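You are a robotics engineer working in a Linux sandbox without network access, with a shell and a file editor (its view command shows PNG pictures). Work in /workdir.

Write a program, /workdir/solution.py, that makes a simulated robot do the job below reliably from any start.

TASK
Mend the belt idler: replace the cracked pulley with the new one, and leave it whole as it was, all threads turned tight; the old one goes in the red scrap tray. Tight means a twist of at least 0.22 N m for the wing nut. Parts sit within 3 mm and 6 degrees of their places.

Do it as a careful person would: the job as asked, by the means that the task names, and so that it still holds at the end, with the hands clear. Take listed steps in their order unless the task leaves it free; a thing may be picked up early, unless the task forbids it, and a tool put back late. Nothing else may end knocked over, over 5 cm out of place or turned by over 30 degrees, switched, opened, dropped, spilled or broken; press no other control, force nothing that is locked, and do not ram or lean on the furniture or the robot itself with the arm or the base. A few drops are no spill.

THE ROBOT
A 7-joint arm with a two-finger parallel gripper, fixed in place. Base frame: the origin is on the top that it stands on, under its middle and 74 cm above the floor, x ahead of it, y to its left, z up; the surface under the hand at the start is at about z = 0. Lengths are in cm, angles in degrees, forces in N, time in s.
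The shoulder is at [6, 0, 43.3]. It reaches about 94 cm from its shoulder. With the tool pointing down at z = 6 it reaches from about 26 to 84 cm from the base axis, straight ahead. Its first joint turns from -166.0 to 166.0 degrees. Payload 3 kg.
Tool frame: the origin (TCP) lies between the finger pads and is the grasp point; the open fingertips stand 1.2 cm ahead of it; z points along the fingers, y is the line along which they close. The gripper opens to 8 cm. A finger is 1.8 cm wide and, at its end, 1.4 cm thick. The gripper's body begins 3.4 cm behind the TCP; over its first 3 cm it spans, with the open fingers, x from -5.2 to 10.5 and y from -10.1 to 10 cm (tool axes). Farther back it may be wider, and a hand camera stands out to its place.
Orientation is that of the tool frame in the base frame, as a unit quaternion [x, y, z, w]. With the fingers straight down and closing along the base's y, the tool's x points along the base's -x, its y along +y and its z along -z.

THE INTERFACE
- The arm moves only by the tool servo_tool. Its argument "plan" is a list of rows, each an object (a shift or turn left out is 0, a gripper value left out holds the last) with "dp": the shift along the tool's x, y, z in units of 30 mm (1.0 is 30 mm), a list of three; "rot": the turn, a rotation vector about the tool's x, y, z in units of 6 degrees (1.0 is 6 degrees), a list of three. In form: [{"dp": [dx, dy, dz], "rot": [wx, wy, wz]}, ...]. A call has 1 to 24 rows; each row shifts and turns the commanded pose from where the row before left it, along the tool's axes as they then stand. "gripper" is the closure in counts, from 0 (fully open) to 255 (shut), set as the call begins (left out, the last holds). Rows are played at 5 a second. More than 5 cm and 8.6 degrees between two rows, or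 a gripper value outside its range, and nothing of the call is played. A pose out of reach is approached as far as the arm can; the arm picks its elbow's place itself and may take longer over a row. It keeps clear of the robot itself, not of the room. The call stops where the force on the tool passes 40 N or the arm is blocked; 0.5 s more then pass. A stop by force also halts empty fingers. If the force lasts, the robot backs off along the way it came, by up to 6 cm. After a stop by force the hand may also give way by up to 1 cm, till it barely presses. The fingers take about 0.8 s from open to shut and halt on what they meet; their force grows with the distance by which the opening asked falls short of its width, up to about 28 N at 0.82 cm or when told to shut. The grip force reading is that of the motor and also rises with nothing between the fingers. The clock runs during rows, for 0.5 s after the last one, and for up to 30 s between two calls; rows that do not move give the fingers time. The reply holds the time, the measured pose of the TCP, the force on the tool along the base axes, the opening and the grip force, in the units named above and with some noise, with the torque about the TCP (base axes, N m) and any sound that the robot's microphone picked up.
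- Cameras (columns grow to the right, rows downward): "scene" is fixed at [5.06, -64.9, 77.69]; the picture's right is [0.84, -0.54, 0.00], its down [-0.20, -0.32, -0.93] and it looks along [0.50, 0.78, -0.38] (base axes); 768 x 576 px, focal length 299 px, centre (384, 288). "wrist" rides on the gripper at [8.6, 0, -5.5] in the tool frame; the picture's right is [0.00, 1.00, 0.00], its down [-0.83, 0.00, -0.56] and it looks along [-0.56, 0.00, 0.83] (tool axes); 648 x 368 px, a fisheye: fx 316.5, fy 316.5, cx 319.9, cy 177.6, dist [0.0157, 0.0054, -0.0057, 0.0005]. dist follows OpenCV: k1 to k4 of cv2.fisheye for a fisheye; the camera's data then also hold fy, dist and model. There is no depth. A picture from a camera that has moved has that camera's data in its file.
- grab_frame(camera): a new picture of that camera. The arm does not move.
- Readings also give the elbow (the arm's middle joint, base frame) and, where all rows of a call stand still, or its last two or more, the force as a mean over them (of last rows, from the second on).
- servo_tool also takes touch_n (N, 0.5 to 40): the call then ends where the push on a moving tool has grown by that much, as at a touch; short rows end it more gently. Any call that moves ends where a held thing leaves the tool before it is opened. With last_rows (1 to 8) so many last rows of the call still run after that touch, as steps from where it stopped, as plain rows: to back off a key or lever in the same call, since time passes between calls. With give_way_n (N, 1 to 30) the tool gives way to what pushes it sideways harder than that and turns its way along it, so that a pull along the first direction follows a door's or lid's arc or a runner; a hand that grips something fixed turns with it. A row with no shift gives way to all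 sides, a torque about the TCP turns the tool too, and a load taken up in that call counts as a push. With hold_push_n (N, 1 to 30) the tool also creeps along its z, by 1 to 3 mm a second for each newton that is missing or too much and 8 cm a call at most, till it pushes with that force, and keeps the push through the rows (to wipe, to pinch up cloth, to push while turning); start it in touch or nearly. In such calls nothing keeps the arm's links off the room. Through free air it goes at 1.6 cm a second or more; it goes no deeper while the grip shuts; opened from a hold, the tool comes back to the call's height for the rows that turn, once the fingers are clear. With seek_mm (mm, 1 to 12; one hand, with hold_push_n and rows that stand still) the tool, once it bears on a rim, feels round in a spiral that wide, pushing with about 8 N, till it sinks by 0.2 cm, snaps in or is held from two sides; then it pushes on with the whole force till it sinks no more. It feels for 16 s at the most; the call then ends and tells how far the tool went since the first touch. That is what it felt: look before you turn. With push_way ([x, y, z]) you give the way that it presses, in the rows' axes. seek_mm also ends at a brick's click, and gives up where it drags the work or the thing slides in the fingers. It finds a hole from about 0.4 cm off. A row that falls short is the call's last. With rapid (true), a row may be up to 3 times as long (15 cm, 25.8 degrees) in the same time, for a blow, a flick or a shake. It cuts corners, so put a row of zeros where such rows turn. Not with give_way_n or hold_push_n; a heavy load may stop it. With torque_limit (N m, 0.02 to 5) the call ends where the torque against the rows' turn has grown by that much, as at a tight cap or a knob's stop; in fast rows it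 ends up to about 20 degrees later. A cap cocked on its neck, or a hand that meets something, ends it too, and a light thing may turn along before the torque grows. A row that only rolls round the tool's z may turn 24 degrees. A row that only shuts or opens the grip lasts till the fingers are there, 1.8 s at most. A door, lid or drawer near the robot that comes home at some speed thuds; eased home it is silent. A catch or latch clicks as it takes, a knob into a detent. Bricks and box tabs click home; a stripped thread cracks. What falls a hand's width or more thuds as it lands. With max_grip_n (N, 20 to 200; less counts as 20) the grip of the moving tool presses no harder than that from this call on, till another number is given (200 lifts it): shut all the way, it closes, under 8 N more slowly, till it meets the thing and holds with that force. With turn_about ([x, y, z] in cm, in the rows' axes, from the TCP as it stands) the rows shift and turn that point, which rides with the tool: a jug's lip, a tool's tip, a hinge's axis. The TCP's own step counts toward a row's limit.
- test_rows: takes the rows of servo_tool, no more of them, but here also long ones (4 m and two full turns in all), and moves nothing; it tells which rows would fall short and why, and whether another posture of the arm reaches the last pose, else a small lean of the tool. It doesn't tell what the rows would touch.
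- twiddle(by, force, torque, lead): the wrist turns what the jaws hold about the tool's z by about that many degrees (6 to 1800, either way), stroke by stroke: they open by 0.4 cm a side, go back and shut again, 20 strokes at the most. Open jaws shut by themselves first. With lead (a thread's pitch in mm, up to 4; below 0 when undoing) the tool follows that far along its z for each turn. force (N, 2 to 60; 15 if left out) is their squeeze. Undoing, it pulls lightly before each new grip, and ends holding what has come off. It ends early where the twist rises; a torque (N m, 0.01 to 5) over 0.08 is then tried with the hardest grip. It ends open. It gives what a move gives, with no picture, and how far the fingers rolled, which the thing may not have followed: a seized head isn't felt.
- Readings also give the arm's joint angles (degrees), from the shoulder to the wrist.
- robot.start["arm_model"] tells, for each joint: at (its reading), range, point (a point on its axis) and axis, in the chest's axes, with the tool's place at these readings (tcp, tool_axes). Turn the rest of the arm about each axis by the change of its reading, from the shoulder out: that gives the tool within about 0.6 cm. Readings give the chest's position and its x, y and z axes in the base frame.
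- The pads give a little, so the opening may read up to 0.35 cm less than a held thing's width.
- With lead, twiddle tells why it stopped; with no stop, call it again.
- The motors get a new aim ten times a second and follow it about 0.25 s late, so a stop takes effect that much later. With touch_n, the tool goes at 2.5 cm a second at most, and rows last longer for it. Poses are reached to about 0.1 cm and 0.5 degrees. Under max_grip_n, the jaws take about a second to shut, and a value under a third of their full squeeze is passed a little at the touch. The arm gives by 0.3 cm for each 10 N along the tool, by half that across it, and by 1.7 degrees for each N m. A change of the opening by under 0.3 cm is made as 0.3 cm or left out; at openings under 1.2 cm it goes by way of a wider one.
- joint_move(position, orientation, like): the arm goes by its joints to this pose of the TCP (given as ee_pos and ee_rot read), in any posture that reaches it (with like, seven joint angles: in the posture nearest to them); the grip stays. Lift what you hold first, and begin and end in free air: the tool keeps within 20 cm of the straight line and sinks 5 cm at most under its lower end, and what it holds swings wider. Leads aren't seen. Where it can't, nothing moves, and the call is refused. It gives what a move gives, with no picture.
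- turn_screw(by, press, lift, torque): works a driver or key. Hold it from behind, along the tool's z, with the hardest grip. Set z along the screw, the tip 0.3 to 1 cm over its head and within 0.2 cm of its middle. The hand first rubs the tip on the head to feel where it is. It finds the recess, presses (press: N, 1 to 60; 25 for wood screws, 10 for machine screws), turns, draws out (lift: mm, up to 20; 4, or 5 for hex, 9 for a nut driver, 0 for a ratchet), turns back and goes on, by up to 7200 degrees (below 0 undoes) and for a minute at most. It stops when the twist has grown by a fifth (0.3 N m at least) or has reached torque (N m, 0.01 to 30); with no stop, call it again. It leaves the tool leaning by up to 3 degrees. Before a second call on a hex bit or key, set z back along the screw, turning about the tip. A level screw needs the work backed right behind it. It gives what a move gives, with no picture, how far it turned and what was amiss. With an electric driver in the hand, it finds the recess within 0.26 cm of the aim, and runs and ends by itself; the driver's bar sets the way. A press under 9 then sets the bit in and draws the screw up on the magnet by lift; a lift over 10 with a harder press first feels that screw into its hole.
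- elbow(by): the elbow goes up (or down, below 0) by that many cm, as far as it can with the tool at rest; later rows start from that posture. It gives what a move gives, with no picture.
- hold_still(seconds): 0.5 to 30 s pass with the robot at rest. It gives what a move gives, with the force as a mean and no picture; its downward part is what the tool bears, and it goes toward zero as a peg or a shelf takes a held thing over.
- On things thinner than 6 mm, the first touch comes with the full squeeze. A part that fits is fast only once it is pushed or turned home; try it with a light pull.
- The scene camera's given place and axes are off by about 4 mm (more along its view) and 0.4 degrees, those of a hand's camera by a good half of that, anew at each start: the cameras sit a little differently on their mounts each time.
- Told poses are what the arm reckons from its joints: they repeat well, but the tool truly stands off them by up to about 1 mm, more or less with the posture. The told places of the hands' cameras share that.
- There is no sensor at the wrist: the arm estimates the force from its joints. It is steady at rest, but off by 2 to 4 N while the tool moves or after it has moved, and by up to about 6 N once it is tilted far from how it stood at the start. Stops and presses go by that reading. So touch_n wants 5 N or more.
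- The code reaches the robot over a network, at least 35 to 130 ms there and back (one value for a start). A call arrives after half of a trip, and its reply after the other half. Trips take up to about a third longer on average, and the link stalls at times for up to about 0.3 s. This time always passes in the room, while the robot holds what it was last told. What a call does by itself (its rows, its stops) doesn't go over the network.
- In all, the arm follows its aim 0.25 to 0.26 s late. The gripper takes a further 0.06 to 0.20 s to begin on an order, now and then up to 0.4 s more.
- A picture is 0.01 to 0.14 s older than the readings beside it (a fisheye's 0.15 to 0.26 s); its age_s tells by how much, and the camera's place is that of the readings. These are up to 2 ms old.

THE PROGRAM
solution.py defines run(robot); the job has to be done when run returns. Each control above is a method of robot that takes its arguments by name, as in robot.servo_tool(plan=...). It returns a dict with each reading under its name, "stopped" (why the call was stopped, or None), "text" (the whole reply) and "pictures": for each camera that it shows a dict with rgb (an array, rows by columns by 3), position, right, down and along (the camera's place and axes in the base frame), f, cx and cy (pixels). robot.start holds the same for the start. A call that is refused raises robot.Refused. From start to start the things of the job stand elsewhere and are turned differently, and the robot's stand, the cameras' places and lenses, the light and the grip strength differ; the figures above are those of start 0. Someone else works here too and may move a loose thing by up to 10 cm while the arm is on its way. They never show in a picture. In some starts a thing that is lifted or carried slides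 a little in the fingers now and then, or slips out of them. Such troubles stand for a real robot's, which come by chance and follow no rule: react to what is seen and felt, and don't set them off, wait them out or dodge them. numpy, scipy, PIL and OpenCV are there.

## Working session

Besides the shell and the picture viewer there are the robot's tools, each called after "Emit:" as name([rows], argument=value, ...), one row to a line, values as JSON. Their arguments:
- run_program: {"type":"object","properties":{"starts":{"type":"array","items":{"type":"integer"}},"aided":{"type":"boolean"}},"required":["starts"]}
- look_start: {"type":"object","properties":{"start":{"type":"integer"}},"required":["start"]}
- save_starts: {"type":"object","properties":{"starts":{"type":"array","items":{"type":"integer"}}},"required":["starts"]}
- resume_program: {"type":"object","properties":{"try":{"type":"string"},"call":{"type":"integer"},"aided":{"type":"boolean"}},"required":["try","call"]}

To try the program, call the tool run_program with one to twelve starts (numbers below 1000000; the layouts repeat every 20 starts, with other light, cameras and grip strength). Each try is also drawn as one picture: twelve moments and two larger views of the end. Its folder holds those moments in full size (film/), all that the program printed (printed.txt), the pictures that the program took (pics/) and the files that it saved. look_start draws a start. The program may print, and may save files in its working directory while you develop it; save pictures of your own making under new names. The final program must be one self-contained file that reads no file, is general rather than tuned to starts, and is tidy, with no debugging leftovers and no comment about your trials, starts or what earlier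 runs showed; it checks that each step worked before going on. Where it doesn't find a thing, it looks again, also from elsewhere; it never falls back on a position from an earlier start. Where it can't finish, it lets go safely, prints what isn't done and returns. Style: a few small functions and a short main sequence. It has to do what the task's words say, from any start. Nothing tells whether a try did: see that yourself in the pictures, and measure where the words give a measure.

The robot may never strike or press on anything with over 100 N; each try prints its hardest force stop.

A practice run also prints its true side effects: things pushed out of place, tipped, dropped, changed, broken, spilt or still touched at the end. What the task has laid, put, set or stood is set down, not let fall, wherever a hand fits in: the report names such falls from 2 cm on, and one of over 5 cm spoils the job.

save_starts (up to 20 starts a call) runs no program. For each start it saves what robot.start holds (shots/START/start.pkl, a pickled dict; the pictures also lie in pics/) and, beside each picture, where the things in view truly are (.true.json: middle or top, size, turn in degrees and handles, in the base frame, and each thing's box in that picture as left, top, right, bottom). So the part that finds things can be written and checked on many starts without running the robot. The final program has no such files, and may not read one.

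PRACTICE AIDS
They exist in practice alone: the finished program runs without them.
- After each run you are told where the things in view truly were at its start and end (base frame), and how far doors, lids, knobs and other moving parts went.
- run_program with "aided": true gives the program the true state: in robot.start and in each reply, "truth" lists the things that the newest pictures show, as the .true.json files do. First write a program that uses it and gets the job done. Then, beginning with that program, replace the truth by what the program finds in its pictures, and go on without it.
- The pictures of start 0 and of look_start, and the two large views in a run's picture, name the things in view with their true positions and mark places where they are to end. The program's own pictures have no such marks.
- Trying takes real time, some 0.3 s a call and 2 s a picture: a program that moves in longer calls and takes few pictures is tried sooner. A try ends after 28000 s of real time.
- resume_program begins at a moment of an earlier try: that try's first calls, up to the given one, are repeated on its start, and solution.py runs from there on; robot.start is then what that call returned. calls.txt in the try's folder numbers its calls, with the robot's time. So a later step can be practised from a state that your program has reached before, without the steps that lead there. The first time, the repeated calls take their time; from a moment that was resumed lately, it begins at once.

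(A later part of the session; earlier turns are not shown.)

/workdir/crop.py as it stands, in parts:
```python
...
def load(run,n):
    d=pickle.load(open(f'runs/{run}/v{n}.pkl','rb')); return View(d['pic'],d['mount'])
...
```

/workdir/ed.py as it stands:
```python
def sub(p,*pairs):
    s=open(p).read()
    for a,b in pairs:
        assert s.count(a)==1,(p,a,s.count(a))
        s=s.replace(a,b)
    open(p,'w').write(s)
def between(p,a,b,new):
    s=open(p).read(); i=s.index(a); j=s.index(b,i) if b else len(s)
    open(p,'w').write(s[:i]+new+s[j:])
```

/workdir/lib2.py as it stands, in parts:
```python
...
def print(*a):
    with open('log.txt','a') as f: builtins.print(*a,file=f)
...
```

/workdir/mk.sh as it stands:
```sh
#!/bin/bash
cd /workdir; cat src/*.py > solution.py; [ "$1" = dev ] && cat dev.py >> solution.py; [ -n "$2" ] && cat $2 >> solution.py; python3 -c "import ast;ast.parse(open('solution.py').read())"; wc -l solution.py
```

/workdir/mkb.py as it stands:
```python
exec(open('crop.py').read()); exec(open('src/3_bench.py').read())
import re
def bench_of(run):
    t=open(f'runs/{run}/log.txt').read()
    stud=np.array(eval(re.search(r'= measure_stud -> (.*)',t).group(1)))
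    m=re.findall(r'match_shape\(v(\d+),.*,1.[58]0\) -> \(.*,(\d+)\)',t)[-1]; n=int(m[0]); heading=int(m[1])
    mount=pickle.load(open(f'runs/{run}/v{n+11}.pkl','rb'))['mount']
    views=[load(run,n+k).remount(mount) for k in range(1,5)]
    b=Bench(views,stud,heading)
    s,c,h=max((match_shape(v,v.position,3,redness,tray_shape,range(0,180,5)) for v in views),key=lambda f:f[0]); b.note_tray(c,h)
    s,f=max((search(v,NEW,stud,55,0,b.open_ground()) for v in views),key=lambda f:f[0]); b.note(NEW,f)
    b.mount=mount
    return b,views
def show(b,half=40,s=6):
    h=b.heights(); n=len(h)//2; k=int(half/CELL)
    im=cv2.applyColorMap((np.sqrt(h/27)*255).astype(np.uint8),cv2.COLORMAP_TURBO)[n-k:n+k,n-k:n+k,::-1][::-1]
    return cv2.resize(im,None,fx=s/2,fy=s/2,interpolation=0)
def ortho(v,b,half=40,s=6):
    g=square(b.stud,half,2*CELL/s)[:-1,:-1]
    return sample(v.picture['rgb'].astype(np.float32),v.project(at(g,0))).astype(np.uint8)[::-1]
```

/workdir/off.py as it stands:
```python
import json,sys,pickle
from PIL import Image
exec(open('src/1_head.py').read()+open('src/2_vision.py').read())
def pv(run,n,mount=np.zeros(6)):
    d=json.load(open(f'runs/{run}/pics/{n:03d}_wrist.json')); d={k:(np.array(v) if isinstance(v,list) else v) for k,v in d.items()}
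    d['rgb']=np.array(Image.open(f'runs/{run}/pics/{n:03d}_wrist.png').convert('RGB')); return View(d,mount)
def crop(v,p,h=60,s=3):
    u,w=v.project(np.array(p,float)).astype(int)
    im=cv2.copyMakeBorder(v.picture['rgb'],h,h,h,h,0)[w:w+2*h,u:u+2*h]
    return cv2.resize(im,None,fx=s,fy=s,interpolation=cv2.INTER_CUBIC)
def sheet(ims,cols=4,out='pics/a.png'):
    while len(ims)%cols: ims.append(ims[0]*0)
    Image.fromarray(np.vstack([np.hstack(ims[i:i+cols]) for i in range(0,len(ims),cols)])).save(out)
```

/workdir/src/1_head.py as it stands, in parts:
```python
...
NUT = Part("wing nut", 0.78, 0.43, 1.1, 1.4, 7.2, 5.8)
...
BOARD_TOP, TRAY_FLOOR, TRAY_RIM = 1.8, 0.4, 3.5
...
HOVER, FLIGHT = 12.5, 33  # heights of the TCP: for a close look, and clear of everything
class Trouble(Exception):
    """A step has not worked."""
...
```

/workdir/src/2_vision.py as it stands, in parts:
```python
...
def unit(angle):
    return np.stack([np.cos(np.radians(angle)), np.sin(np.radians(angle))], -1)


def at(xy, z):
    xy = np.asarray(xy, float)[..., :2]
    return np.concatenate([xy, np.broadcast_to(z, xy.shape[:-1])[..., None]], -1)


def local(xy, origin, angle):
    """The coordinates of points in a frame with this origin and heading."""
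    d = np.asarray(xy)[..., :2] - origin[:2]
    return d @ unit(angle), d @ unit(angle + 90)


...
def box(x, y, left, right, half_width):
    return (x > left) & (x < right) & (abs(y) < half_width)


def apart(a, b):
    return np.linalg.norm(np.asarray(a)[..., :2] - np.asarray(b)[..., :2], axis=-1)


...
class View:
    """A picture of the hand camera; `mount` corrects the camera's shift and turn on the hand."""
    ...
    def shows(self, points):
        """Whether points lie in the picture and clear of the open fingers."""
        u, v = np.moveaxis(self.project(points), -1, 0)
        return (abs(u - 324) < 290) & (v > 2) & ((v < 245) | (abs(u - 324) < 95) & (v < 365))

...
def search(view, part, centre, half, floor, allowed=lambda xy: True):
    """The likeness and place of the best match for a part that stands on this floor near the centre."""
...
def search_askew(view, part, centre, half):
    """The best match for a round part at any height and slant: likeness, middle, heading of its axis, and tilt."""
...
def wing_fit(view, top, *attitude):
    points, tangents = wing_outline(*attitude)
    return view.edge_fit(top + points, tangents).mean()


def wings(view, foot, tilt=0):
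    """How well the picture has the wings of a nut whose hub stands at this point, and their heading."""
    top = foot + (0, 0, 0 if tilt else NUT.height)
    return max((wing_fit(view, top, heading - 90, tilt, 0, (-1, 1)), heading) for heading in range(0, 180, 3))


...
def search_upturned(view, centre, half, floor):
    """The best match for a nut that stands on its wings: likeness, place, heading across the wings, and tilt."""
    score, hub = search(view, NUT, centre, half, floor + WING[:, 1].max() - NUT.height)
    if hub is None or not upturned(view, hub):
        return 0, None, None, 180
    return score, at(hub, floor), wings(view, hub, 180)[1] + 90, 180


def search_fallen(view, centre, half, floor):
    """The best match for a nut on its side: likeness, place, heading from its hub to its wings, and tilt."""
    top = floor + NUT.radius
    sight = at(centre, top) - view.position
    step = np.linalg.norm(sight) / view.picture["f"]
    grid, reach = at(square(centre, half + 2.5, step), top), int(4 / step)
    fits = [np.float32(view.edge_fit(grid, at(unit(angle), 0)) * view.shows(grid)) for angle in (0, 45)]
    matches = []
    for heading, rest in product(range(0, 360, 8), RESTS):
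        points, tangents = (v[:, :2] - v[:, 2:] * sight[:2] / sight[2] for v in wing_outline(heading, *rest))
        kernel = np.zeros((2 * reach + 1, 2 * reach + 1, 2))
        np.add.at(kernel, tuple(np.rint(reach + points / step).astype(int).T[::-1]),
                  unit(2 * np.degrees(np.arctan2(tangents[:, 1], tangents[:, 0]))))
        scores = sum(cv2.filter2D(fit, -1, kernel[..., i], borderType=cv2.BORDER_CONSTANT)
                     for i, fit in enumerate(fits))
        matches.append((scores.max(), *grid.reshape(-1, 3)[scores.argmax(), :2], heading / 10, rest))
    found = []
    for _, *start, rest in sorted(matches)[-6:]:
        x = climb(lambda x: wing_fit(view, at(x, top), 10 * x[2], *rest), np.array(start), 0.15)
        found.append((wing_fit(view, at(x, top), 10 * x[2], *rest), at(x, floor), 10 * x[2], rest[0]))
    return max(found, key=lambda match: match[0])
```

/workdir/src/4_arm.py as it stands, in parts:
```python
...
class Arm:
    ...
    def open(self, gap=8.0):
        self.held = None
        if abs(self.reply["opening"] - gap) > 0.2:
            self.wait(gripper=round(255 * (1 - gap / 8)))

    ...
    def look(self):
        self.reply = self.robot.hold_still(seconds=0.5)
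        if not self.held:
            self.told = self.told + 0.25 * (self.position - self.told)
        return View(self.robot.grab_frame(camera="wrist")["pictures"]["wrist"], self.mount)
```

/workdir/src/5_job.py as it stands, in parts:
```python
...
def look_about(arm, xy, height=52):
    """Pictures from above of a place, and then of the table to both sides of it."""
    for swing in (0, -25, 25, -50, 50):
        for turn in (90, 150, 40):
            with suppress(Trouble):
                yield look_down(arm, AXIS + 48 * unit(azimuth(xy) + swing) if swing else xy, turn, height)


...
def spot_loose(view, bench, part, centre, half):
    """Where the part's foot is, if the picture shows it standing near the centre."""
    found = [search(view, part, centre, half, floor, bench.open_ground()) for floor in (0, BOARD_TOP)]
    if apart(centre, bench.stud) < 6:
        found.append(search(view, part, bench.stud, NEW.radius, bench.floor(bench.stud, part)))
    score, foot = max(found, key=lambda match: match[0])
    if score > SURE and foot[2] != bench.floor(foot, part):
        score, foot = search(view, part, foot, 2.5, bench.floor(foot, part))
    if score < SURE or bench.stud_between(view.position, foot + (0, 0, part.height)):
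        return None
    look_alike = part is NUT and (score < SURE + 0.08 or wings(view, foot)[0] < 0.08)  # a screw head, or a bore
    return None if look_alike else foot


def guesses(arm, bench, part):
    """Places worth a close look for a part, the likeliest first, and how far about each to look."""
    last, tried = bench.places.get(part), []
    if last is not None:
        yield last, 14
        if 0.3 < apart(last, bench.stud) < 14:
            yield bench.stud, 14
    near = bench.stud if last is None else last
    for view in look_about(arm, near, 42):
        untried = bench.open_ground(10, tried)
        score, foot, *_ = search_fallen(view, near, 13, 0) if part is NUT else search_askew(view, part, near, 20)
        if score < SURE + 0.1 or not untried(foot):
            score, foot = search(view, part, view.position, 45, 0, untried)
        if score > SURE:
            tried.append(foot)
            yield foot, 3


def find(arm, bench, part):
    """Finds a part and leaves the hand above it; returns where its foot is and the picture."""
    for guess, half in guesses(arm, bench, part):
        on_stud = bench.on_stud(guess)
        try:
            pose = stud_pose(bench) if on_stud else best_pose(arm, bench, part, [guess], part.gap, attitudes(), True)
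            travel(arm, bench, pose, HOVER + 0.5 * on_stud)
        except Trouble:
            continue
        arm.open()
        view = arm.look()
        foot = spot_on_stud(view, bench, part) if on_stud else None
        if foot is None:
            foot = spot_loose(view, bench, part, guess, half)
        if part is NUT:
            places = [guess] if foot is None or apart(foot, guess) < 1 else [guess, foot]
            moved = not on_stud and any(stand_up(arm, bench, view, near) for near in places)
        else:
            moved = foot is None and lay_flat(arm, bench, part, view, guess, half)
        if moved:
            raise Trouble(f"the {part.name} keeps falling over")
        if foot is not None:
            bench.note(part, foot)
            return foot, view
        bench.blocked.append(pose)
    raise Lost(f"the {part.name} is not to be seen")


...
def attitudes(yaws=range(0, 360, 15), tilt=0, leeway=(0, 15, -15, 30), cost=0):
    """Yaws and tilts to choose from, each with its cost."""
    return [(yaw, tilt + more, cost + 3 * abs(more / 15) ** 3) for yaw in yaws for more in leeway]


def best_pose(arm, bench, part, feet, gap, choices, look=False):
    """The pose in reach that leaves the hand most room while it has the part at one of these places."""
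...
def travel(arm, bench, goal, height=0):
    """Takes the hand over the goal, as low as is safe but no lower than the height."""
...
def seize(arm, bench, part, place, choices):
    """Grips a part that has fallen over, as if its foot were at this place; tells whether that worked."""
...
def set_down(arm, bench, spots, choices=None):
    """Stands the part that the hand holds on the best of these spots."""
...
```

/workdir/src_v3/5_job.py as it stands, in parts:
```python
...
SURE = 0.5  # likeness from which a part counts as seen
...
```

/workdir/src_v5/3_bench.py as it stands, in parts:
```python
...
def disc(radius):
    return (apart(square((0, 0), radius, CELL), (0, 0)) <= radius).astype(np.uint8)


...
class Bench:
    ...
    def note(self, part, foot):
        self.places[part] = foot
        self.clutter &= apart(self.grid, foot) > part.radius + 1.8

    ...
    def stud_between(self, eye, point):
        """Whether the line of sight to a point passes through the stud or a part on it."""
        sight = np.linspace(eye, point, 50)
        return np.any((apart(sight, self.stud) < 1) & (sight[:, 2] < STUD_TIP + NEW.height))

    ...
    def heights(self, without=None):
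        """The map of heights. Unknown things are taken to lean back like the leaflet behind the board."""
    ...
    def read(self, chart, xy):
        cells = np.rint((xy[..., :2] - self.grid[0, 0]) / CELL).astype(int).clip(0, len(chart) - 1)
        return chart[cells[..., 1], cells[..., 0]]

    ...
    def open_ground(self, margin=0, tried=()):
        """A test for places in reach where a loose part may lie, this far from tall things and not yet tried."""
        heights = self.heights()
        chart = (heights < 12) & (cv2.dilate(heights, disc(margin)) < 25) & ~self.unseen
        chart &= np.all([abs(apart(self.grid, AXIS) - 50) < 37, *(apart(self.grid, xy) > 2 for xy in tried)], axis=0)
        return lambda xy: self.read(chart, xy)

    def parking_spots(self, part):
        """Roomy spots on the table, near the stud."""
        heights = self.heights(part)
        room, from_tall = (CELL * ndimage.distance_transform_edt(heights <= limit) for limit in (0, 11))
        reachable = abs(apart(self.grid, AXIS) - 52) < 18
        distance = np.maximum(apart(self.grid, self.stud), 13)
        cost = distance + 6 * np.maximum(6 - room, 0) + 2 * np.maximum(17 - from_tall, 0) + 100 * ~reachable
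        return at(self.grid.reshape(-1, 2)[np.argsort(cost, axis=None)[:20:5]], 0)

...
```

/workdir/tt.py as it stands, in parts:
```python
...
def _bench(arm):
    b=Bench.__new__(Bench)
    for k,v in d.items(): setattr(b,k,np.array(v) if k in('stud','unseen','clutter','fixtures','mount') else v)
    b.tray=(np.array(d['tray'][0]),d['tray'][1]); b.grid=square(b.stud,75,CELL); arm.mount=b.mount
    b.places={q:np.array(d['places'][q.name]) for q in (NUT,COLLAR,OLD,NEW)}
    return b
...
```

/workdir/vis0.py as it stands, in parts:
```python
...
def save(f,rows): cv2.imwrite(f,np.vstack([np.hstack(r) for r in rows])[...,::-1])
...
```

View /workdir/runs/069_start228/film.png

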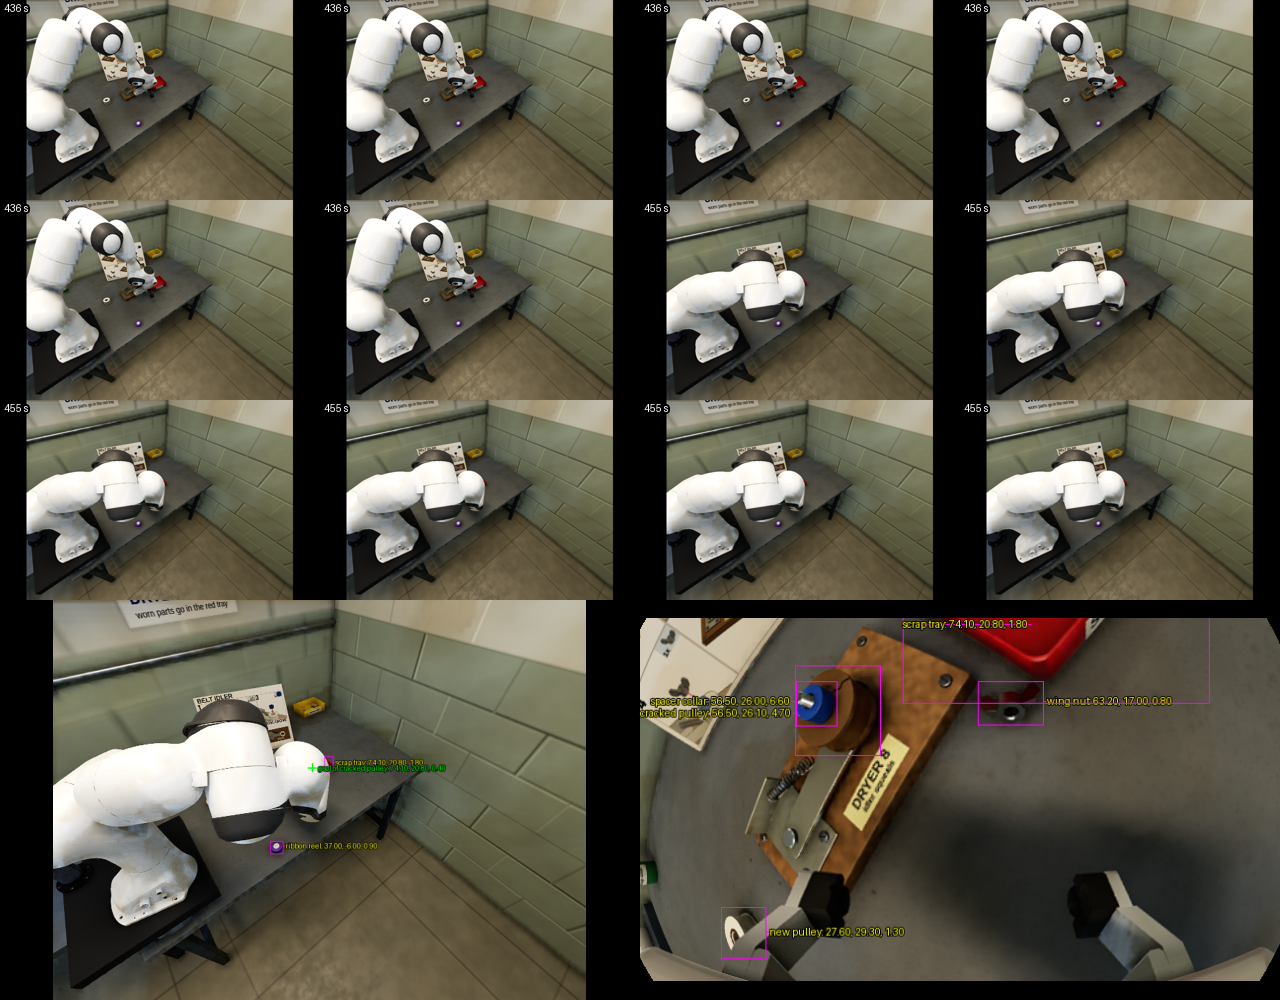

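```bash
cd /workdir && cat > flip.py <<'E'
def _flip(arm,b,g):
    np.set_printoptions(suppress=True)
    for k in range(9):
        try:
            travel(arm,b,best_pose(arm,b,NUT,[g],NUT.gap,attitudes(),True),HOVER); arm.open(); v=arm.look()
            s,place,h,tilt=search_fallen(v,g,8,0); foot=spot_loose(v,b,NUT,g,12); u=search_upturned(v,g,3,0)
            print('flip',k,round(s,2),place.round(1),round(h),tilt,foot,round(u[0],2))
            if u[0]>.6: b.note(NUT,u[1]); return u[1]
            if s>.55: ok=seize(arm,b,NUT,place+at(.2*unit(h),.15),[(h,-20,-100)]); t=7 if tilt==90 else 43
            elif foot is not None: h=wings(v,foot)[1]; ok=seize(arm,b,NUT,foot+(0,0,.15),[(h+90,-20,-100),(h-90,-20,-100)]); t=45
            else: g=find(arm,b,NUT)[0]; continue
            if ok: set_down(arm,b,[at(b.stud+19*unit(b.heading-100),0)],attitudes(tilt=t,leeway=[0]))
            g=b.places[NUT]
        except Trouble as e: print(e); g=at(arm.position,0)
    raise Trouble('no flip')
E
cat > t1.py <<'E'
def survey(arm):
    b=_bench(arm); g=np.array([54,12,0]); b.note(NUT,g); arm.open(2.5)
    g=_flip(arm,b,g)
    for yaw in range(-60,131,20):
        travel(arm,b,np.array([*(g[:2]+0.7*unit(7*yaw)),HOVER,yaw,0]),HOVER); arm.open()
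        v=arm.look(); r=search_upturned(v,g,2,0); s,hub=search(v,NUT,g,2,1.2)
        print(yaw,round(s,2),hub.round(2),np.round(wings(v,hub),2),np.round(wings(v,hub,180),2),round(search_fallen(v,g,2,0)[0],2),spot_loose(v,b,NUT,g,14))
    return b
STEPS=STEPS[:1]
def persist(times,action,*a): return action(*a)
E
cat blob.py flip.py t1.py > tt.py; bash mk.sh dev tt.py
```

```text
1280 solution.py
```

Emit:
resume_program(try="065_start228", call=289)

```text
start 228: the program ran to its end; ended at 1247 s after 457 calls; force stops 0; side effects: none; picture: runs/070_start228/film.png
truly, at the start (base frame, cm): new pulley middle [27.6, 29.3, 1.3], turned 176.0 degrees; spacer collar middle [56.5, 26.0, 6.6], turned 0.0 degrees; wing nut middle [56.5, 26.0, 8.4], turned 0.0 degrees; cracked pulley middle [56.5, 26.0, 4.7], turned 0.0 degrees; red scrap tray top [74.0, 20.8, 0.4], turned -8.0 degrees; ribbon reel middle [37.0, -6.0, 0.9], turned -9.0 degrees
truly, at the end (base frame, cm): new pulley middle [27.6, 29.3, 1.3], turned 176.0 degrees; spacer collar middle [56.5, 26.0, 6.6], turned 0.0 degrees; wing nut middle [52.8, 7.1, 0.9], turned -9.0 degrees; cracked pulley middle [56.5, 25.9, 4.7], turned 0.0 degrees; red scrap tray top [74.0, 20.8, 0.4], turned -8.0 degrees; ribbon reel middle [37.0, -6.0, 0.9], turned -9.0 degrees; scrap tray middle [74.0, 20.8, 1.8], turned -8.0 degrees
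flip 0 0.51 [62.9 20.7  0. ] 149 117 None 0
flip 1 0.61 [53.4 22.2  0. ] 70 117 None 0
flip 2 0.57 [60.9 30.4  0. ] 131 90 None 0
flip 3 0.49 [56.8 26.2  0. ] 136 90 None 0
the wing nut is not to be seen
flip 4 0.14 [ 4.1 57.3  0. ] 152 117 None 0
the wing nut keeps falling over
flip 5 0.93 [53.8 14.3  0. ] 312 90 None 0.25
flip 6 0.6 [53.9 22.5  0. ] 70 117 [51.64773498 16.19390773  0.        ] 0
flip 7 0.57 [54.7 25.8  0. ] 322 90 [51.61674213 16.19197024  0.        ] 0
flip 8 0.55 [50.3 29.   0. ] 82 90 [51.67955026 16.21068157  0.        ] 0
Stopped: no flip. Not done: take off the wing nut.
```

```bash
cd /workdir && grep -v "^ *\. \|best_pose\|= search(\|= wings\|= upturned" runs/070_start228/log.txt | cut -c1-190 | head -110; ls runs/070_start228/v*.pkl | wc -l
```

```text
= search_fallen(v1,[54, 12, 0],8,0) -> (0.51,[62.91, 20.72, 0.0],148.71,117)
= search_upturned(v1,[54, 12, 0],3,0) -> (0,None,None,180)
> find(wing nut) #8
 > stand_up(v2,[54, 12, 0]) #13
  = search_fallen(v2,[54, 12, 0],2,0) -> (0.13,[57.25, 15.47, 0.0],351.78,90)
  = search_upturned(v2,[54, 12, 0],2,0) -> (0,None,None,180)
 = stand_up -> False
 > stand_up(v2,[54.16, 21.24, 1.8]) #13
  = search_fallen(v2,[54.16, 21.24, 1.8],2,1.80) -> (0.60,[53.28, 20.17, 1.8],88.36,117)
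  = search_upturned(v2,[54.16, 21.24, 1.8],2,1.80) -> (0,None,None,180)
 = stand_up -> False
= find -> ([54.16, 21.24, 1.8],v2)
= search_fallen(v3,[54.16, 21.24, 1.8],8,0) -> (0.61,[53.44, 22.23, 0.0],69.79,117)
= search_upturned(v3,[54.16, 21.24, 1.8],3,0) -> (0,None,None,180)
= search_fallen(v4,[53.51, 22.41, 0.15],8,0) -> (0.57,[60.92, 30.37, 0.0],131.46,90)
= search_upturned(v4,[53.51, 22.41, 0.15],3,0) -> (0,None,None,180)
= search_fallen(v5,[60.79, 30.52, 0.15],8,0) -> (0.49,[56.77, 26.23, 0.0],135.53,90)
= search_upturned(v5,[60.79, 30.52, 0.15],3,0) -> (0,None,None,180)
> find(wing nut) #57
 > stand_up(v6,[60.79, 30.52, 0.15]) #62
  = search_fallen(v6,[60.79, 30.52, 0.15],2,1.80) -> (0.39,[61.3, 31.75, 1.8],221.53,90)
  = search_upturned(v6,[60.79, 30.52, 0.15],2,1.80) -> (0,None,None,180)
 = stand_up -> False
 = spot_on_stud(v7,wing nut) -> None
 = search_fallen(v8,[60.79, 30.52, 0.15],13,0) -> (0.49,[59.42, 27.32, 0.0],185.93,90)
 > stand_up(v9,[26.88, 29.37, 0.0]) #81
  = search_fallen(v9,[26.88, 29.37, 0.0],2,0) -> (0.56,[26.6, 28.63, 0.0],354.03,117)
  = search_upturned(v9,[26.88, 29.37, 0.0],2,0) -> (0,None,None,180)
 = stand_up -> False
 = search_fallen(v10,[60.79, 30.52, 0.15],13,0) -> (0.48,[52.95, 21.61, 0.0],90.24,117)
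 > stand_up(v11,[30.22, 29.61, 0.0]) #94
  = search_fallen(v11,[30.22, 29.61, 0.0],2,0) -> (0.51,[27.73, 28.16, 0.0],56.92,117)
  = search_upturned(v11,[30.22, 29.61, 0.0],2,0) -> (0,None,None,180)
 = stand_up -> False
 = search_fallen(v12,[60.79, 30.52, 0.15],13,0) -> (0.57,[58.09, 29.42, 0.0],248.96,90)
 > stand_up(v13,[48.71, 28.01, 0.0]) #108
  = search_fallen(v13,[48.71, 28.01, 0.0],2,1.80) -> (0.48,[48.73, 29.94, 1.8],190.85,90)
  = search_upturned(v13,[48.71, 28.01, 0.0],2,1.80) -> (0,None,None,180)
 = stand_up -> False
 = search_fallen(v14,[60.79, 30.52, 0.15],13,0) -> (0.63,[58.13, 31.19, 0.0],295.23,117)
 > stand_up(v15,[58.13, 31.19, 0.0]) #121
  = search_fallen(v15,[58.13, 31.19, 0.0],2,1.80) -> (0.41,[61.08, 31.77, 1.8],227.72,90)
  = search_upturned(v15,[58.13, 31.19, 0.0],2,1.80) -> (0.16,[59.48, 31.4, 1.8],264,180)
 = stand_up -> False
 = search_fallen(v16,[60.79, 30.52, 0.15],13,0) -> (0.60,[57.18, 29.35, 0.0],168.98,90)
 > stand_up(v17,[57.18, 29.35, 0.0]) #134
  = search_fallen(v17,[57.18, 29.35, 0.0],2,1.80) -> (0.56,[56.74, 26.83, 1.8],52.74,90)
  = search_upturned(v17,[57.18, 29.35, 0.0],2,1.80) -> (0,None,None,180)
 = stand_up -> False
 = search_fallen(v18,[60.79, 30.52, 0.15],13,0) -> (0.56,[55.23, 21.88, 0.0],113.54,117)
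 > stand_up(v19,[43.33, 24.16, 0.0]) #147
  = search_fallen(v19,[43.33, 24.16, 0.0],2,1.80) -> (0.43,[40.87, 22.79, 1.8],5.83,90)
  = search_upturned(v19,[43.33, 24.16, 0.0],2,1.80) -> (0,None,None,180)
 = stand_up -> False
 = search_fallen(v20,[60.79, 30.52, 0.15],13,0) -> (0.34,[47.79, 31.53, 0.0],258.80,117)
 = search_fallen(v21,[60.79, 30.52, 0.15],13,0) -> (0.50,[59.42, 23.56, 0.0],12.37,90)
 > stand_up(v22,[44.69, 8.89, 0.0]) #163
  = search_fallen(v22,[44.69, 8.89, 0.0],2,0) -> (0.56,[44.83, 8.03, 0.0],48.99,90)
  = search_upturned(v22,[44.69, 8.89, 0.0],2,0) -> (0.33,[45.73, 8.76, 0.0],237,180)
 = stand_up -> False
 = search_fallen(v23,[60.79, 30.52, 0.15],13,0) -> (0.50,[59.68, 23.75, 0.0],14.74,90)
 > stand_up(v24,[47.9, 23.14, 0.0]) #176
  = search_fallen(v24,[47.9, 23.14, 0.0],2,1.80) -> (0.44,[50.95, 20.95, 1.8],47.63,117)
  = search_upturned(v24,[47.9, 23.14, 0.0],2,1.80) -> (0,None,None,180)
 = stand_up -> False
 = search_fallen(v25,[60.79, 30.52, 0.15],13,0) -> (0.63,[53.75, 20.84, 0.0],85.59,117)
 > stand_up(v26,[53.75, 20.84, 0.0]) #189
  = search_fallen(v26,[53.75, 20.84, 0.0],2,1.80) -> (0.56,[53.53, 20.92, 1.8],111.37,117)
  = search_upturned(v26,[53.75, 20.84, 0.0],2,1.80) -> (0,None,None,180)
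 = stand_up -> False
 = search_fallen(v27,[60.79, 30.52, 0.15],13,0) -> (0.54,[74.39, 16.57, 0.0],63.92,117)
 > stand_up(v28,[73.54, 14.76, 0.0]) #202
  = search_fallen(v28,[73.54, 14.76, 0.0],2,0) -> (0.34,[74.46, 15.33, 0.0],21.79,117)
  = search_upturned(v28,[73.54, 14.76, 0.0],2,0) -> (0,None,None,180)
 = stand_up -> False
 = search_fallen(v29,[60.79, 30.52, 0.15],13,0) -> (0.71,[50.84, 25.43, 0.0],94.31,117)
 > stand_up(v30,[50.84, 25.43, 0.0]) #215
  = search_fallen(v30,[50.84, 25.43, 0.0],2,1.80) -> (0.51,[52.8, 21.69, 1.8],90.25,90)
  = search_upturned(v30,[50.84, 25.43, 0.0],2,1.80) -> (0.22,[50.93, 27.46, 1.8],90,180)
 = stand_up -> False
 = search_fallen(v31,[60.79, 30.52, 0.15],13,0) -> (0.02,[29.85, 19.54, 0.0],377.11,90)
 = search_fallen(v32,[60.79, 30.52, 0.15],13,0) -> (0.60,[59.55, 23.96, 0.0],319.68,117)
 > stand_up(v33,[59.55, 23.96, 0.0]) #231
  = search_fallen(v33,[59.55, 23.96, 0.0],2,1.80) -> (0.51,[57.68, 24.45, 1.8],69.85,90)
  = search_upturned(v33,[59.55, 23.96, 0.0],2,1.80) -> (0,None,None,180)
 = stand_up -> False
 = search_fallen(v34,[60.79, 30.52, 0.15],13,0) -> (0.04,[51.92, 45.26, 0.0],101.33,90)
 !! find Lost the wing nut is not to be seen
= search_fallen(v35,[12.42, 51.91, 0.0],8,0) -> (0.14,[4.08, 57.29, 0.0],151.56,117)
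= search_upturned(v35,[12.42, 51.91, 0.0],3,0) -> (0,None,None,180)
> find(wing nut) #244
 > stand_up(v36,[60.79, 30.52, 0.15]) #250
  = search_fallen(v36,[60.79, 30.52, 0.15],2,1.80) -> (0.48,[58.02, 26.77, 1.8],151.55,90)
  = search_upturned(v36,[60.79, 30.52, 0.15],2,1.80) -> (0.15,[60.94, 31.61, 1.8],90,180)
 = stand_up -> False
 = spot_on_stud(v37,wing nut) -> None
 = search_fallen(v38,[60.79, 30.52, 0.15],13,0) -> (0.50,[52.86, 21.62, 0.0],88.07,117)
 > stand_up(v39,[26.92, 29.35, 0.0]) #269
  = search_fallen(v39,[26.92, 29.35, 0.0],2,0) -> (0.51,[26.38, 29.36, 0.0],320.95,117)
  = search_upturned(v39,[26.92, 29.35, 0.0],2,0) -> (0,None,None,180)
 = stand_up -> False
 = search_fallen(v40,[60.79, 30.52, 0.15],13,0) -> (0.53,[47.53, 31.16, 0.0],243.21,90)
 > stand_up(v41,[48.94, 27.98, 0.0]) #282
  = search_fallen(v41,[48.94, 27.98, 0.0],2,1.80) -> (0.43,[48.95, 29.52, 1.8],207.76,90)
  = search_upturned(v41,[48.94, 27.98, 0.0],2,1.80) -> (0,None,None,180)
 = stand_up -> False
 = search_fallen(v42,[60.79, 30.52, 0.15],13,0) -> (0.57,[57.99, 29.42, 0.0],252.86,90)
 > stand_up(v43,[54.49, 22.34, 0.0]) #295
  = search_fallen(v43,[54.49, 22.34, 0.0],2,1.80) -> (0.51,[54.8, 21.17, 1.8],95.94,90)
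  = search_upturned(v43,[54.49, 22.34, 0.0],2,1.80) -> (0,None,None,180)
56
```

```bash
cd /workdir && python - <<'E'
import pickle
from PIL import Image, ImageDraw
ns=[1,2,3,4,5,6,7,8,9,10,11,12]
S=Image.new('RGB',(3*486,4*276))
for i,n in enumerate(ns):
    im=Image.fromarray(pickle.load(open(f'runs/070_start228/v{n}.pkl','rb'))['pic']['rgb']).resize((486,276)); ImageDraw.Draw(im).text((4,4),str(n),fill=(255,255,0)); S.paste(im,(i%3*486,i//3*276))
S.save('a1.png')
E
```

```text
(no output)
```

View /workdir/a1.png

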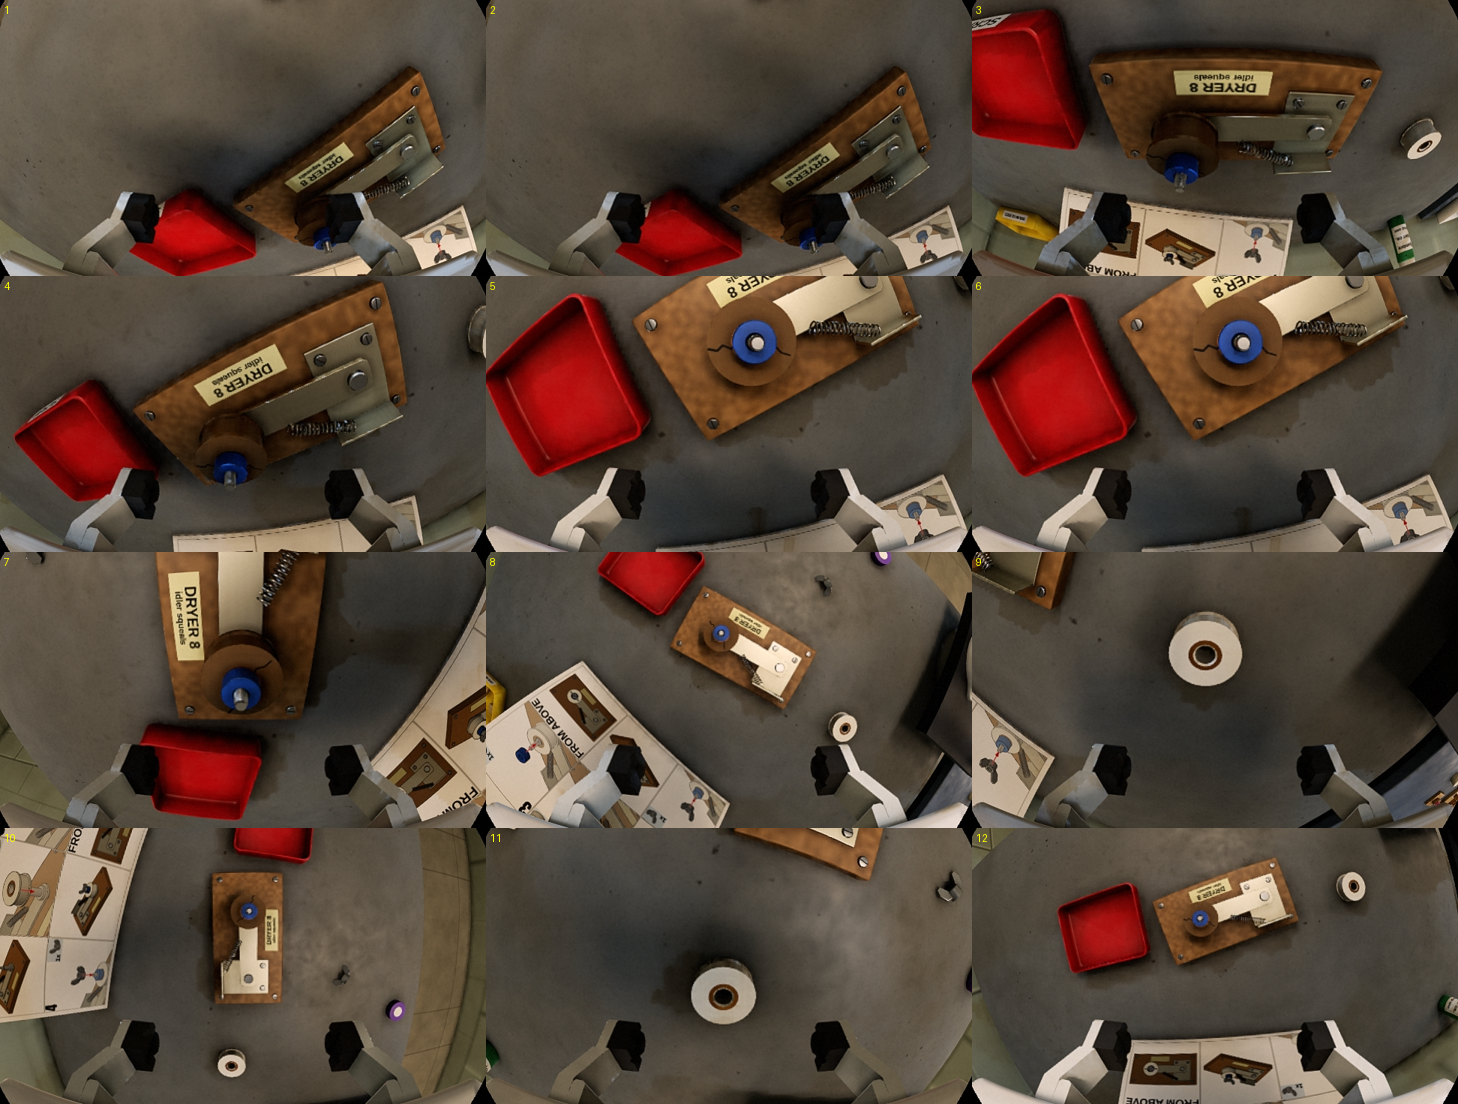

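```bash
cd /workdir && grep -v "^ *\. \|best_pose\|= search(\|= wings\|= upturned\|search_upturned" runs/070_start228/log.txt | cut -c1-160 | sed -n '92,125p'; cat >> off.py <<'E'
def load(run,n):
    d=pickle.load(open(f'runs/{run}/v{n}.pkl','rb')); return View(d['pic'],d['mount'])
np.set_printoptions(precision=2,suppress=True)
E
python - <<'E'
exec(open('off.py').read())
R='070_start228'; ims=[]
v=load(R,2); ims.append(crop(v,(54.16,21.24,2.9)))
v=pv('065_start228',221); ims.append(crop(v,(53.74,21.02,2.9)))
for n in (22,8,10,12,14,16,18,20,21,23,25,27,29):
    v=load(R,n); p=np.array([44.8,8.0,.8])
    if v.shows(p): print(n,v.position,search_fallen(v,p,1,0)); ims.append(crop(v,p))
sheet(ims,4,'a1.png')
E
```

```text
 = search_fallen(v46,[60.79, 30.52, 0.15],13,0) -> (0.61,[57.97, 31.04, 0.0],284.86,90)
 > stand_up(v47,[43.37, 24.15, 0.0]) #321
  = search_fallen(v47,[43.37, 24.15, 0.0],2,1.80) -> (0.49,[44.15, 25.73, 1.8],329.23,90)
 = stand_up -> False
 = search_fallen(v48,[60.79, 30.52, 0.15],13,0) -> (0.59,[55.3, 21.92, 0.0],116.06,117)
 > stand_up(v49,[47.44, 24.15, 0.0]) #334
  = search_fallen(v49,[47.44, 24.15, 0.0],2,1.80) -> (0.40,[49.47, 23.69, 1.8],286.15,90)
 = stand_up -> False
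 = search_fallen(v50,[60.79, 30.52, 0.15],13,0) -> (0.37,[47.83, 31.53, 0.0],258.37,117)
 = search_fallen(v51,[60.79, 30.52, 0.15],13,0) -> (0.52,[59.16, 23.27, 0.0],27.78,90)
 > stand_up(v52,[44.58, 8.89, 0.0]) #350
  = search_fallen(v52,[44.58, 8.89, 0.0],2,0) -> (0.77,[44.77, 7.88, 0.0],56.46,117)
  > set_down(([53.48, 14.5, 0.0]),((48.54,0.00,0.00))) #368
 = stand_up -> True
 !! find Trouble the wing nut keeps falling over
= search_fallen(v53,[53.54, 14.56, 0.0],8,0) -> (0.93,[53.82, 14.29, 0.0],311.63,90)
= search_fallen(v54,[53.95, 14.14, 0.15],8,0) -> (0.60,[53.87, 22.55, 0.0],70.07,117)
= search_fallen(v55,[53.93, 22.73, 0.15],8,0) -> (0.57,[54.74, 25.79, 0.0],322.06,90)
= search_fallen(v56,[54.9, 25.67, 0.15],8,0) -> (0.55,[50.34, 28.99, 0.0],81.72,90)
> set_down(([53.18, 7.29, 0.0]),((0,45,0.00))) #448
END 1246.5 [-0.04  0.13  0.15 -0.07 -0.01  0.  ]
22 [52.02 13.24 17.91] (np.float64(0.5577235545974892), array([44.83,  8.04,  0.  ]), np.float64(48.905051497921235), 90)
8 [55.03 27.38 41.85] (np.float64(0.6144618933410279), array([44.87,  8.06,  0.  ]), np.float64(57.657797365732115), 117)
10 [54.83 27.34 41.8 ] (np.float64(0.5299318885677189), array([44.89,  8.14,  0.  ]), np.float64(59.79066172063757), 117)
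14 [53.92  3.59 41.84] (np.float64(0.47058865732335403), array([44.86,  7.76,  0.  ]), np.float64(57.632481063901125), 90)
16 [56.43  3.79 41.82] (np.float64(0.4540215659588931), array([45.67,  7.69,  0.  ]), np.float64(192.19412560802965), 90)
18 [53.99  3.54 41.86] (np.float64(0.48806281788798067), array([44.83,  7.55,  0.  ]), np.float64(63.48573020449351), 90)
21 [35.55 41.11 41.85] (np.float64(0.4869171782574616), array([45.06,  7.62,  0.  ]), np.float64(169.3848245788106), 90)
25 [ 50.99 -17.03  41.85] (np.float64(0.5434543035487218), array([45.26,  6.49,  0.  ]), np.float64(66.4288581157638), 90)
27 [ 53.33 -17.93  41.86] (np.float64(0.5760863585797544), array([44.76,  7.37,  0.  ]), np.float64(44.72302572257084), 117)
29 [ 50.95 -17.13  41.79] (np.float64(0.6212566519426406), array([44.36,  7.33,  0.  ]), np.float64(35.33731274661238), 117)
```

View /workdir/a1.png

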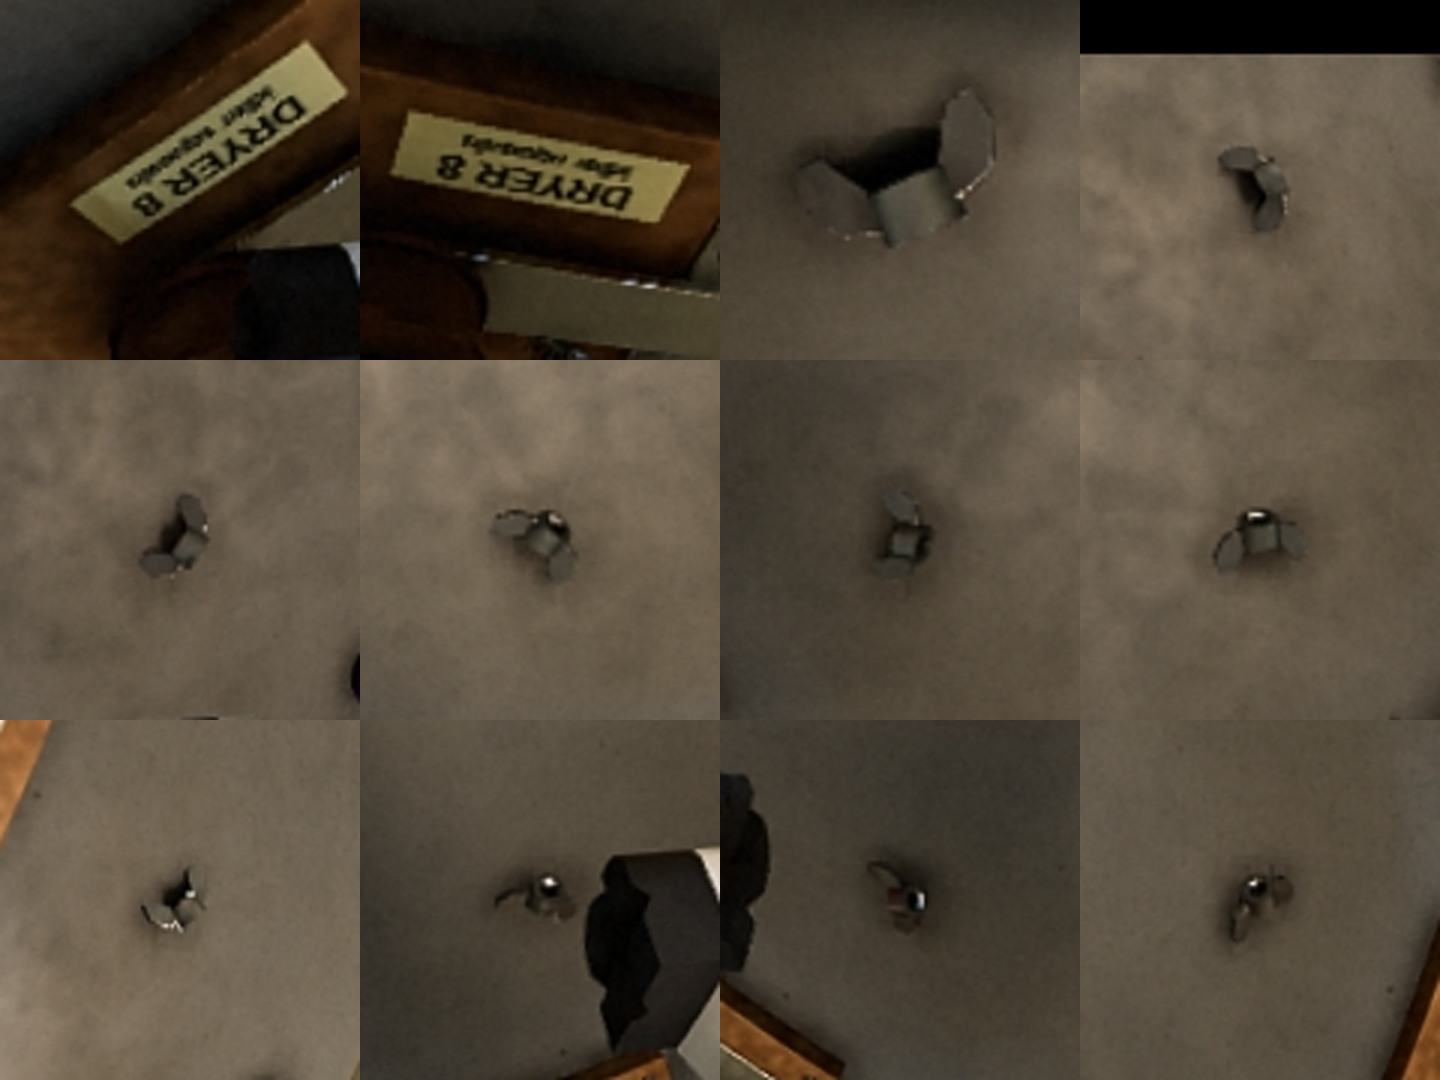

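```bash
cd /workdir && cat > st2.py <<'E'
exec(open('mkb.py').read())
import glob
from multiprocessing import Pool
np.set_printoptions(precision=2,suppress=True)
def job(run):
    t=open(f'runs/{run}/log.txt').read(); out=[]
    b,views=bench_of(run)
    # close looks of loose upright nuts that were then gripped
    for m in re.finditer(r'> pick_up\(wing nut,(\[.*?\]),v(\d+)',t):
        f=np.array(eval(m[1])); v=load(run,int(m[2])); out.append(('true',run,int(m[2]),f[2],search(v,NUT,f,1,f[2])[0],wings(v,f)[0]))
    # board junk in close looks at the parked collar, the tray and the new pulley (nut not on the board)
    for m in list(re.finditer(r'= find -> \((\[.*?\]),v(\d+)',t))[1:9]:
        f=np.array(eval(m[1])); v=load(run,int(m[2]))
        s,p=search(v,NUT,b.stud-4*unit(b.heading),13,BOARD_TOP,lambda xy:box(*local(xy,b.stud,b.heading),-16,7,6)&(apart(xy,b.stud)>3))
        if p is not None and not b.stud_between(v.position,p+(0,0,1.1)): out.append(('junk',run,int(m[2]),p[2],s,wings(v,p)[0],np.array(local(p,b.stud,b.heading))))
    return out
runs=[f.split('/')[1] for f in sorted(glob.glob('runs/04[237]*/log.txt')+glob.glob('runs/05[45]*/log.txt')) if 'measure_stud ->' in open(f).read()]
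with Pool(8) as p: R=sum(p.map(job,runs),[])
T=[r for r in R if r[0]=='true']; J=[r for r in R if r[0]=='junk']
print(len(T),'true',np.percentile([r[4] for r in T],[0,5,25,50]),np.percentile([r[4]+r[5] for r in T],[0,5,25,50]))
for r in sorted(T,key=lambda r:r[4])[:6]: print(r[1:3],np.array(r[3:]))
print(len(J),'junk',np.percentile([r[4] for r in J],[50,90,99,100]))
for r in sorted([r for r in J if r[4]>.56 and r[5]>.06],key=lambda r:-r[4])[:14]: print(r[1:3],np.array(r[3:6]),r[6])
E
python st2.py
```

```text
48 true [0.68 0.7  0.77 0.8 ] [0.87 0.91 0.97 1.05]
('043_start110', 28) [0.   0.68 0.28]
('055_start218', 28) [0.   0.69 0.24]
('042_start100', 28) [0.   0.7  0.17]
('054_start200', 30) [0.  0.7 0.2]
('054_start205', 36) [0.   0.72 0.25]
('054_start208', 30) [0.   0.73 0.18]
314 junk [0.46 0.58 0.73 0.8 ]
('047_start133', 15) [1.8  0.8  0.11] [-10.67   0.61]
('043_start113', 14) [1.8  0.76 0.16] [-10.57   0.37]
('055_start217', 16) [1.8  0.72 0.15] [-10.36   0.15]
('054_start204', 15) [1.8  0.72 0.11] [-10.33   0.3 ]
('043_start116', 21) [1.8  0.68 0.08] [-10.35  -0.21]
('042_start119', 25) [1.8  0.67 0.16] [-6.09  1.39]
('047_start132', 14) [1.8  0.65 0.15] [-6.66  1.99]
('054_start207', 26) [1.8  0.64 0.1 ] [-10.69   0.74]
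('055_start212', 24) [1.8  0.63 0.17] [-10.64  -0.65]
('054_start203', 14) [1.8  0.62 0.08] [-10.12  -0.41]
('043_start112', 27) [1.8  0.62 0.09] [-10.32   0.17]
('042_start119', 16) [1.8  0.62 0.09] [-6.09  1.53]
('054_start202', 16) [1.8  0.61 0.13] [-6.54  1.5 ]
('042_start101', 14) [1.8  0.61 0.13] [-6.63  1.81]
```

```bash
cd /workdir && python - <<'E'
exec(open('ed.py').read())
def s1(p,a,b): sub(p,(a,b))
s1('src/2_vision.py','def search_fallen(view, centre, half, floor):','def search_fallen(view, centre, half, floor, bonus=lambda xy: 0):')
s1('src/2_vision.py','''    matches = []
    for heading, rest in product''','''    matches, bonuses = [], bonus(grid)
    for heading, rest in product''')
s1('src/2_vision.py','''        scores = sum(cv2.filter2D(fit, -1, kernel[..., i], borderType=cv2.BORDER_CONSTANT)
                     for i, fit in enumerate(fits))
''','''        scores = bonuses + sum(cv2.filter2D(fit, -1, kernel[..., i] / len(points), borderType=cv2.BORDER_CONSTANT)
                               for i, fit in enumerate(fits))
''')
s1('src/2_vision.py','found.append((wing_fit(view, at(x, top), 10 * x[2], *rest), at(x, floor)','found.append((wing_fit(view, at(x, top), 10 * x[2], *rest) + bonus(x), at(x, floor)')
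s1('src/3_bench.py','''    def parking_spots(''','''    def plain_ground(self, part):
        """A test for places on the bare table, well away from everything but the part."""
        chart = cv2.dilate(self.heights(part), disc(3)) == 0
        return lambda xy: self.read(chart, xy)

    def parking_spots(''')
s1('src/5_job.py','''    look_alike = part is NUT and (score < SURE + 0.08 or wings(view, foot)[0] < 0.08)  # a screw head, or a bore
    return None if look_alike else foot
''','''    if part is NUT:  # screw heads, bores and lettering look much like its hub
        fit = wings(view, foot)[0]
        if fit < 0.08 or score + fit < (0.93 if foot[2] == BOARD_TOP else 0.7):
            return None
    return foot
''')
between('src/5_job.py','''    near = bench.stud if last is None else last
''','''

def find(arm''','''    near, plain = bench.stud if last is None else last, bench.plain_ground(part)
    for view in look_about(arm, near, 42):
        untried = bench.open_ground(10, tried)
        if part is NUT:
            score, foot, *_ = search_fallen(view, near, 25, 0, lambda xy: 0.18 * plain(xy) - ~untried(xy))
        else:
            score, foot, *_ = search_askew(view, part, near, 20)
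        fallen = [foot] if score > SURE + 0.1 and untried(foot) else []
        score, foot = search(view, part, view.position, 45, 0, untried)
        for guess in sorted(fallen + [foot] * (score > SURE), key=plain, reverse=True):
            tried.append(guess)
            yield from [(guess, 3)] * (2 if plain(guess) else 1)
''')
E
bash mk.sh; awk 'length>120' solution.py
cat > st3.py <<'E'
exec(open('mkb.py').read())
import glob,time
from multiprocessing import Pool
np.set_printoptions(precision=2,suppress=True); cv2.setNumThreads(1)
def job(run):
    t=open(f'runs/{run}/log.txt').read(); out=[]
    b,views=bench_of(run); plain=b.plain_ground(NUT); un=b.open_ground(10,[])
    n=int(re.findall(r'match_shape\(v(\d+),.*,1.[58]0\)',t)[-1])
    for v in views[1:3]:
        t0=time.time(); s,p,*_=search_fallen(v,b.stud,25,0,lambda xy:0.18*plain(xy)-~un(xy)); out.append((run,round(s,2),p,bool(plain(p)),round(time.time()-t0,1)))
    return out
runs=[f.split('/')[1] for f in sorted(glob.glob('runs/05[45]*/log.txt')) if 'measure_stud ->' in open(f).read()]
with Pool(8) as p: R=sum(p.map(job,runs),[])
print(np.percentile([r[1] for r in R],[10,50,90]),np.mean([r[4] for r in R]))
for r in R:
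    if r[3]: print(r)
E
python st3.py; cat > st4.py <<'E'
exec(open('off.py').read()); exec(open('src/3_bench.py').read()); import pickle as _pk; exec(open('blob.py').read())
class A: pass
b=_bench(A()); plain=b.plain_ground(NUT); un=b.open_ground(10,[])
for n in (8,10,12,14,16,18,20,21,23,25,27,29):
    v=load('070_start228',n); s,p,*_=search_fallen(v,(54,12),25,0,lambda xy:0.18*plain(xy)-~un(xy)); print(n,round(s,2),p,plain(p),v.shows(np.array([44.8,8,1])))
E
python st4.py
```

```text
1208 solution.py
[0.51 0.55 0.62] 6.307894736842106
8 0.79 [44.87  8.06  0.  ] True True
10 0.71 [44.89  8.14  0.  ] True True
12 0.57 [58.11 29.4   0.  ] False False
14 0.63 [58.13 31.19  0.  ] False True
16 0.63 [45.67  7.69  0.  ] True True
18 0.58 [29.9  28.07  0.  ] False True
20 0.45 [42.13 31.89  0.  ] False False
21 0.67 [45.06  7.62  0.  ] True True
23 0.52 [60.3  26.33  0.  ] False False
25 0.64 [45.43  7.05  0.  ] True False
27 0.68 [45.17  7.81  0.  ] True True
29 0.8 [44.36  7.33  0.  ] True True
```

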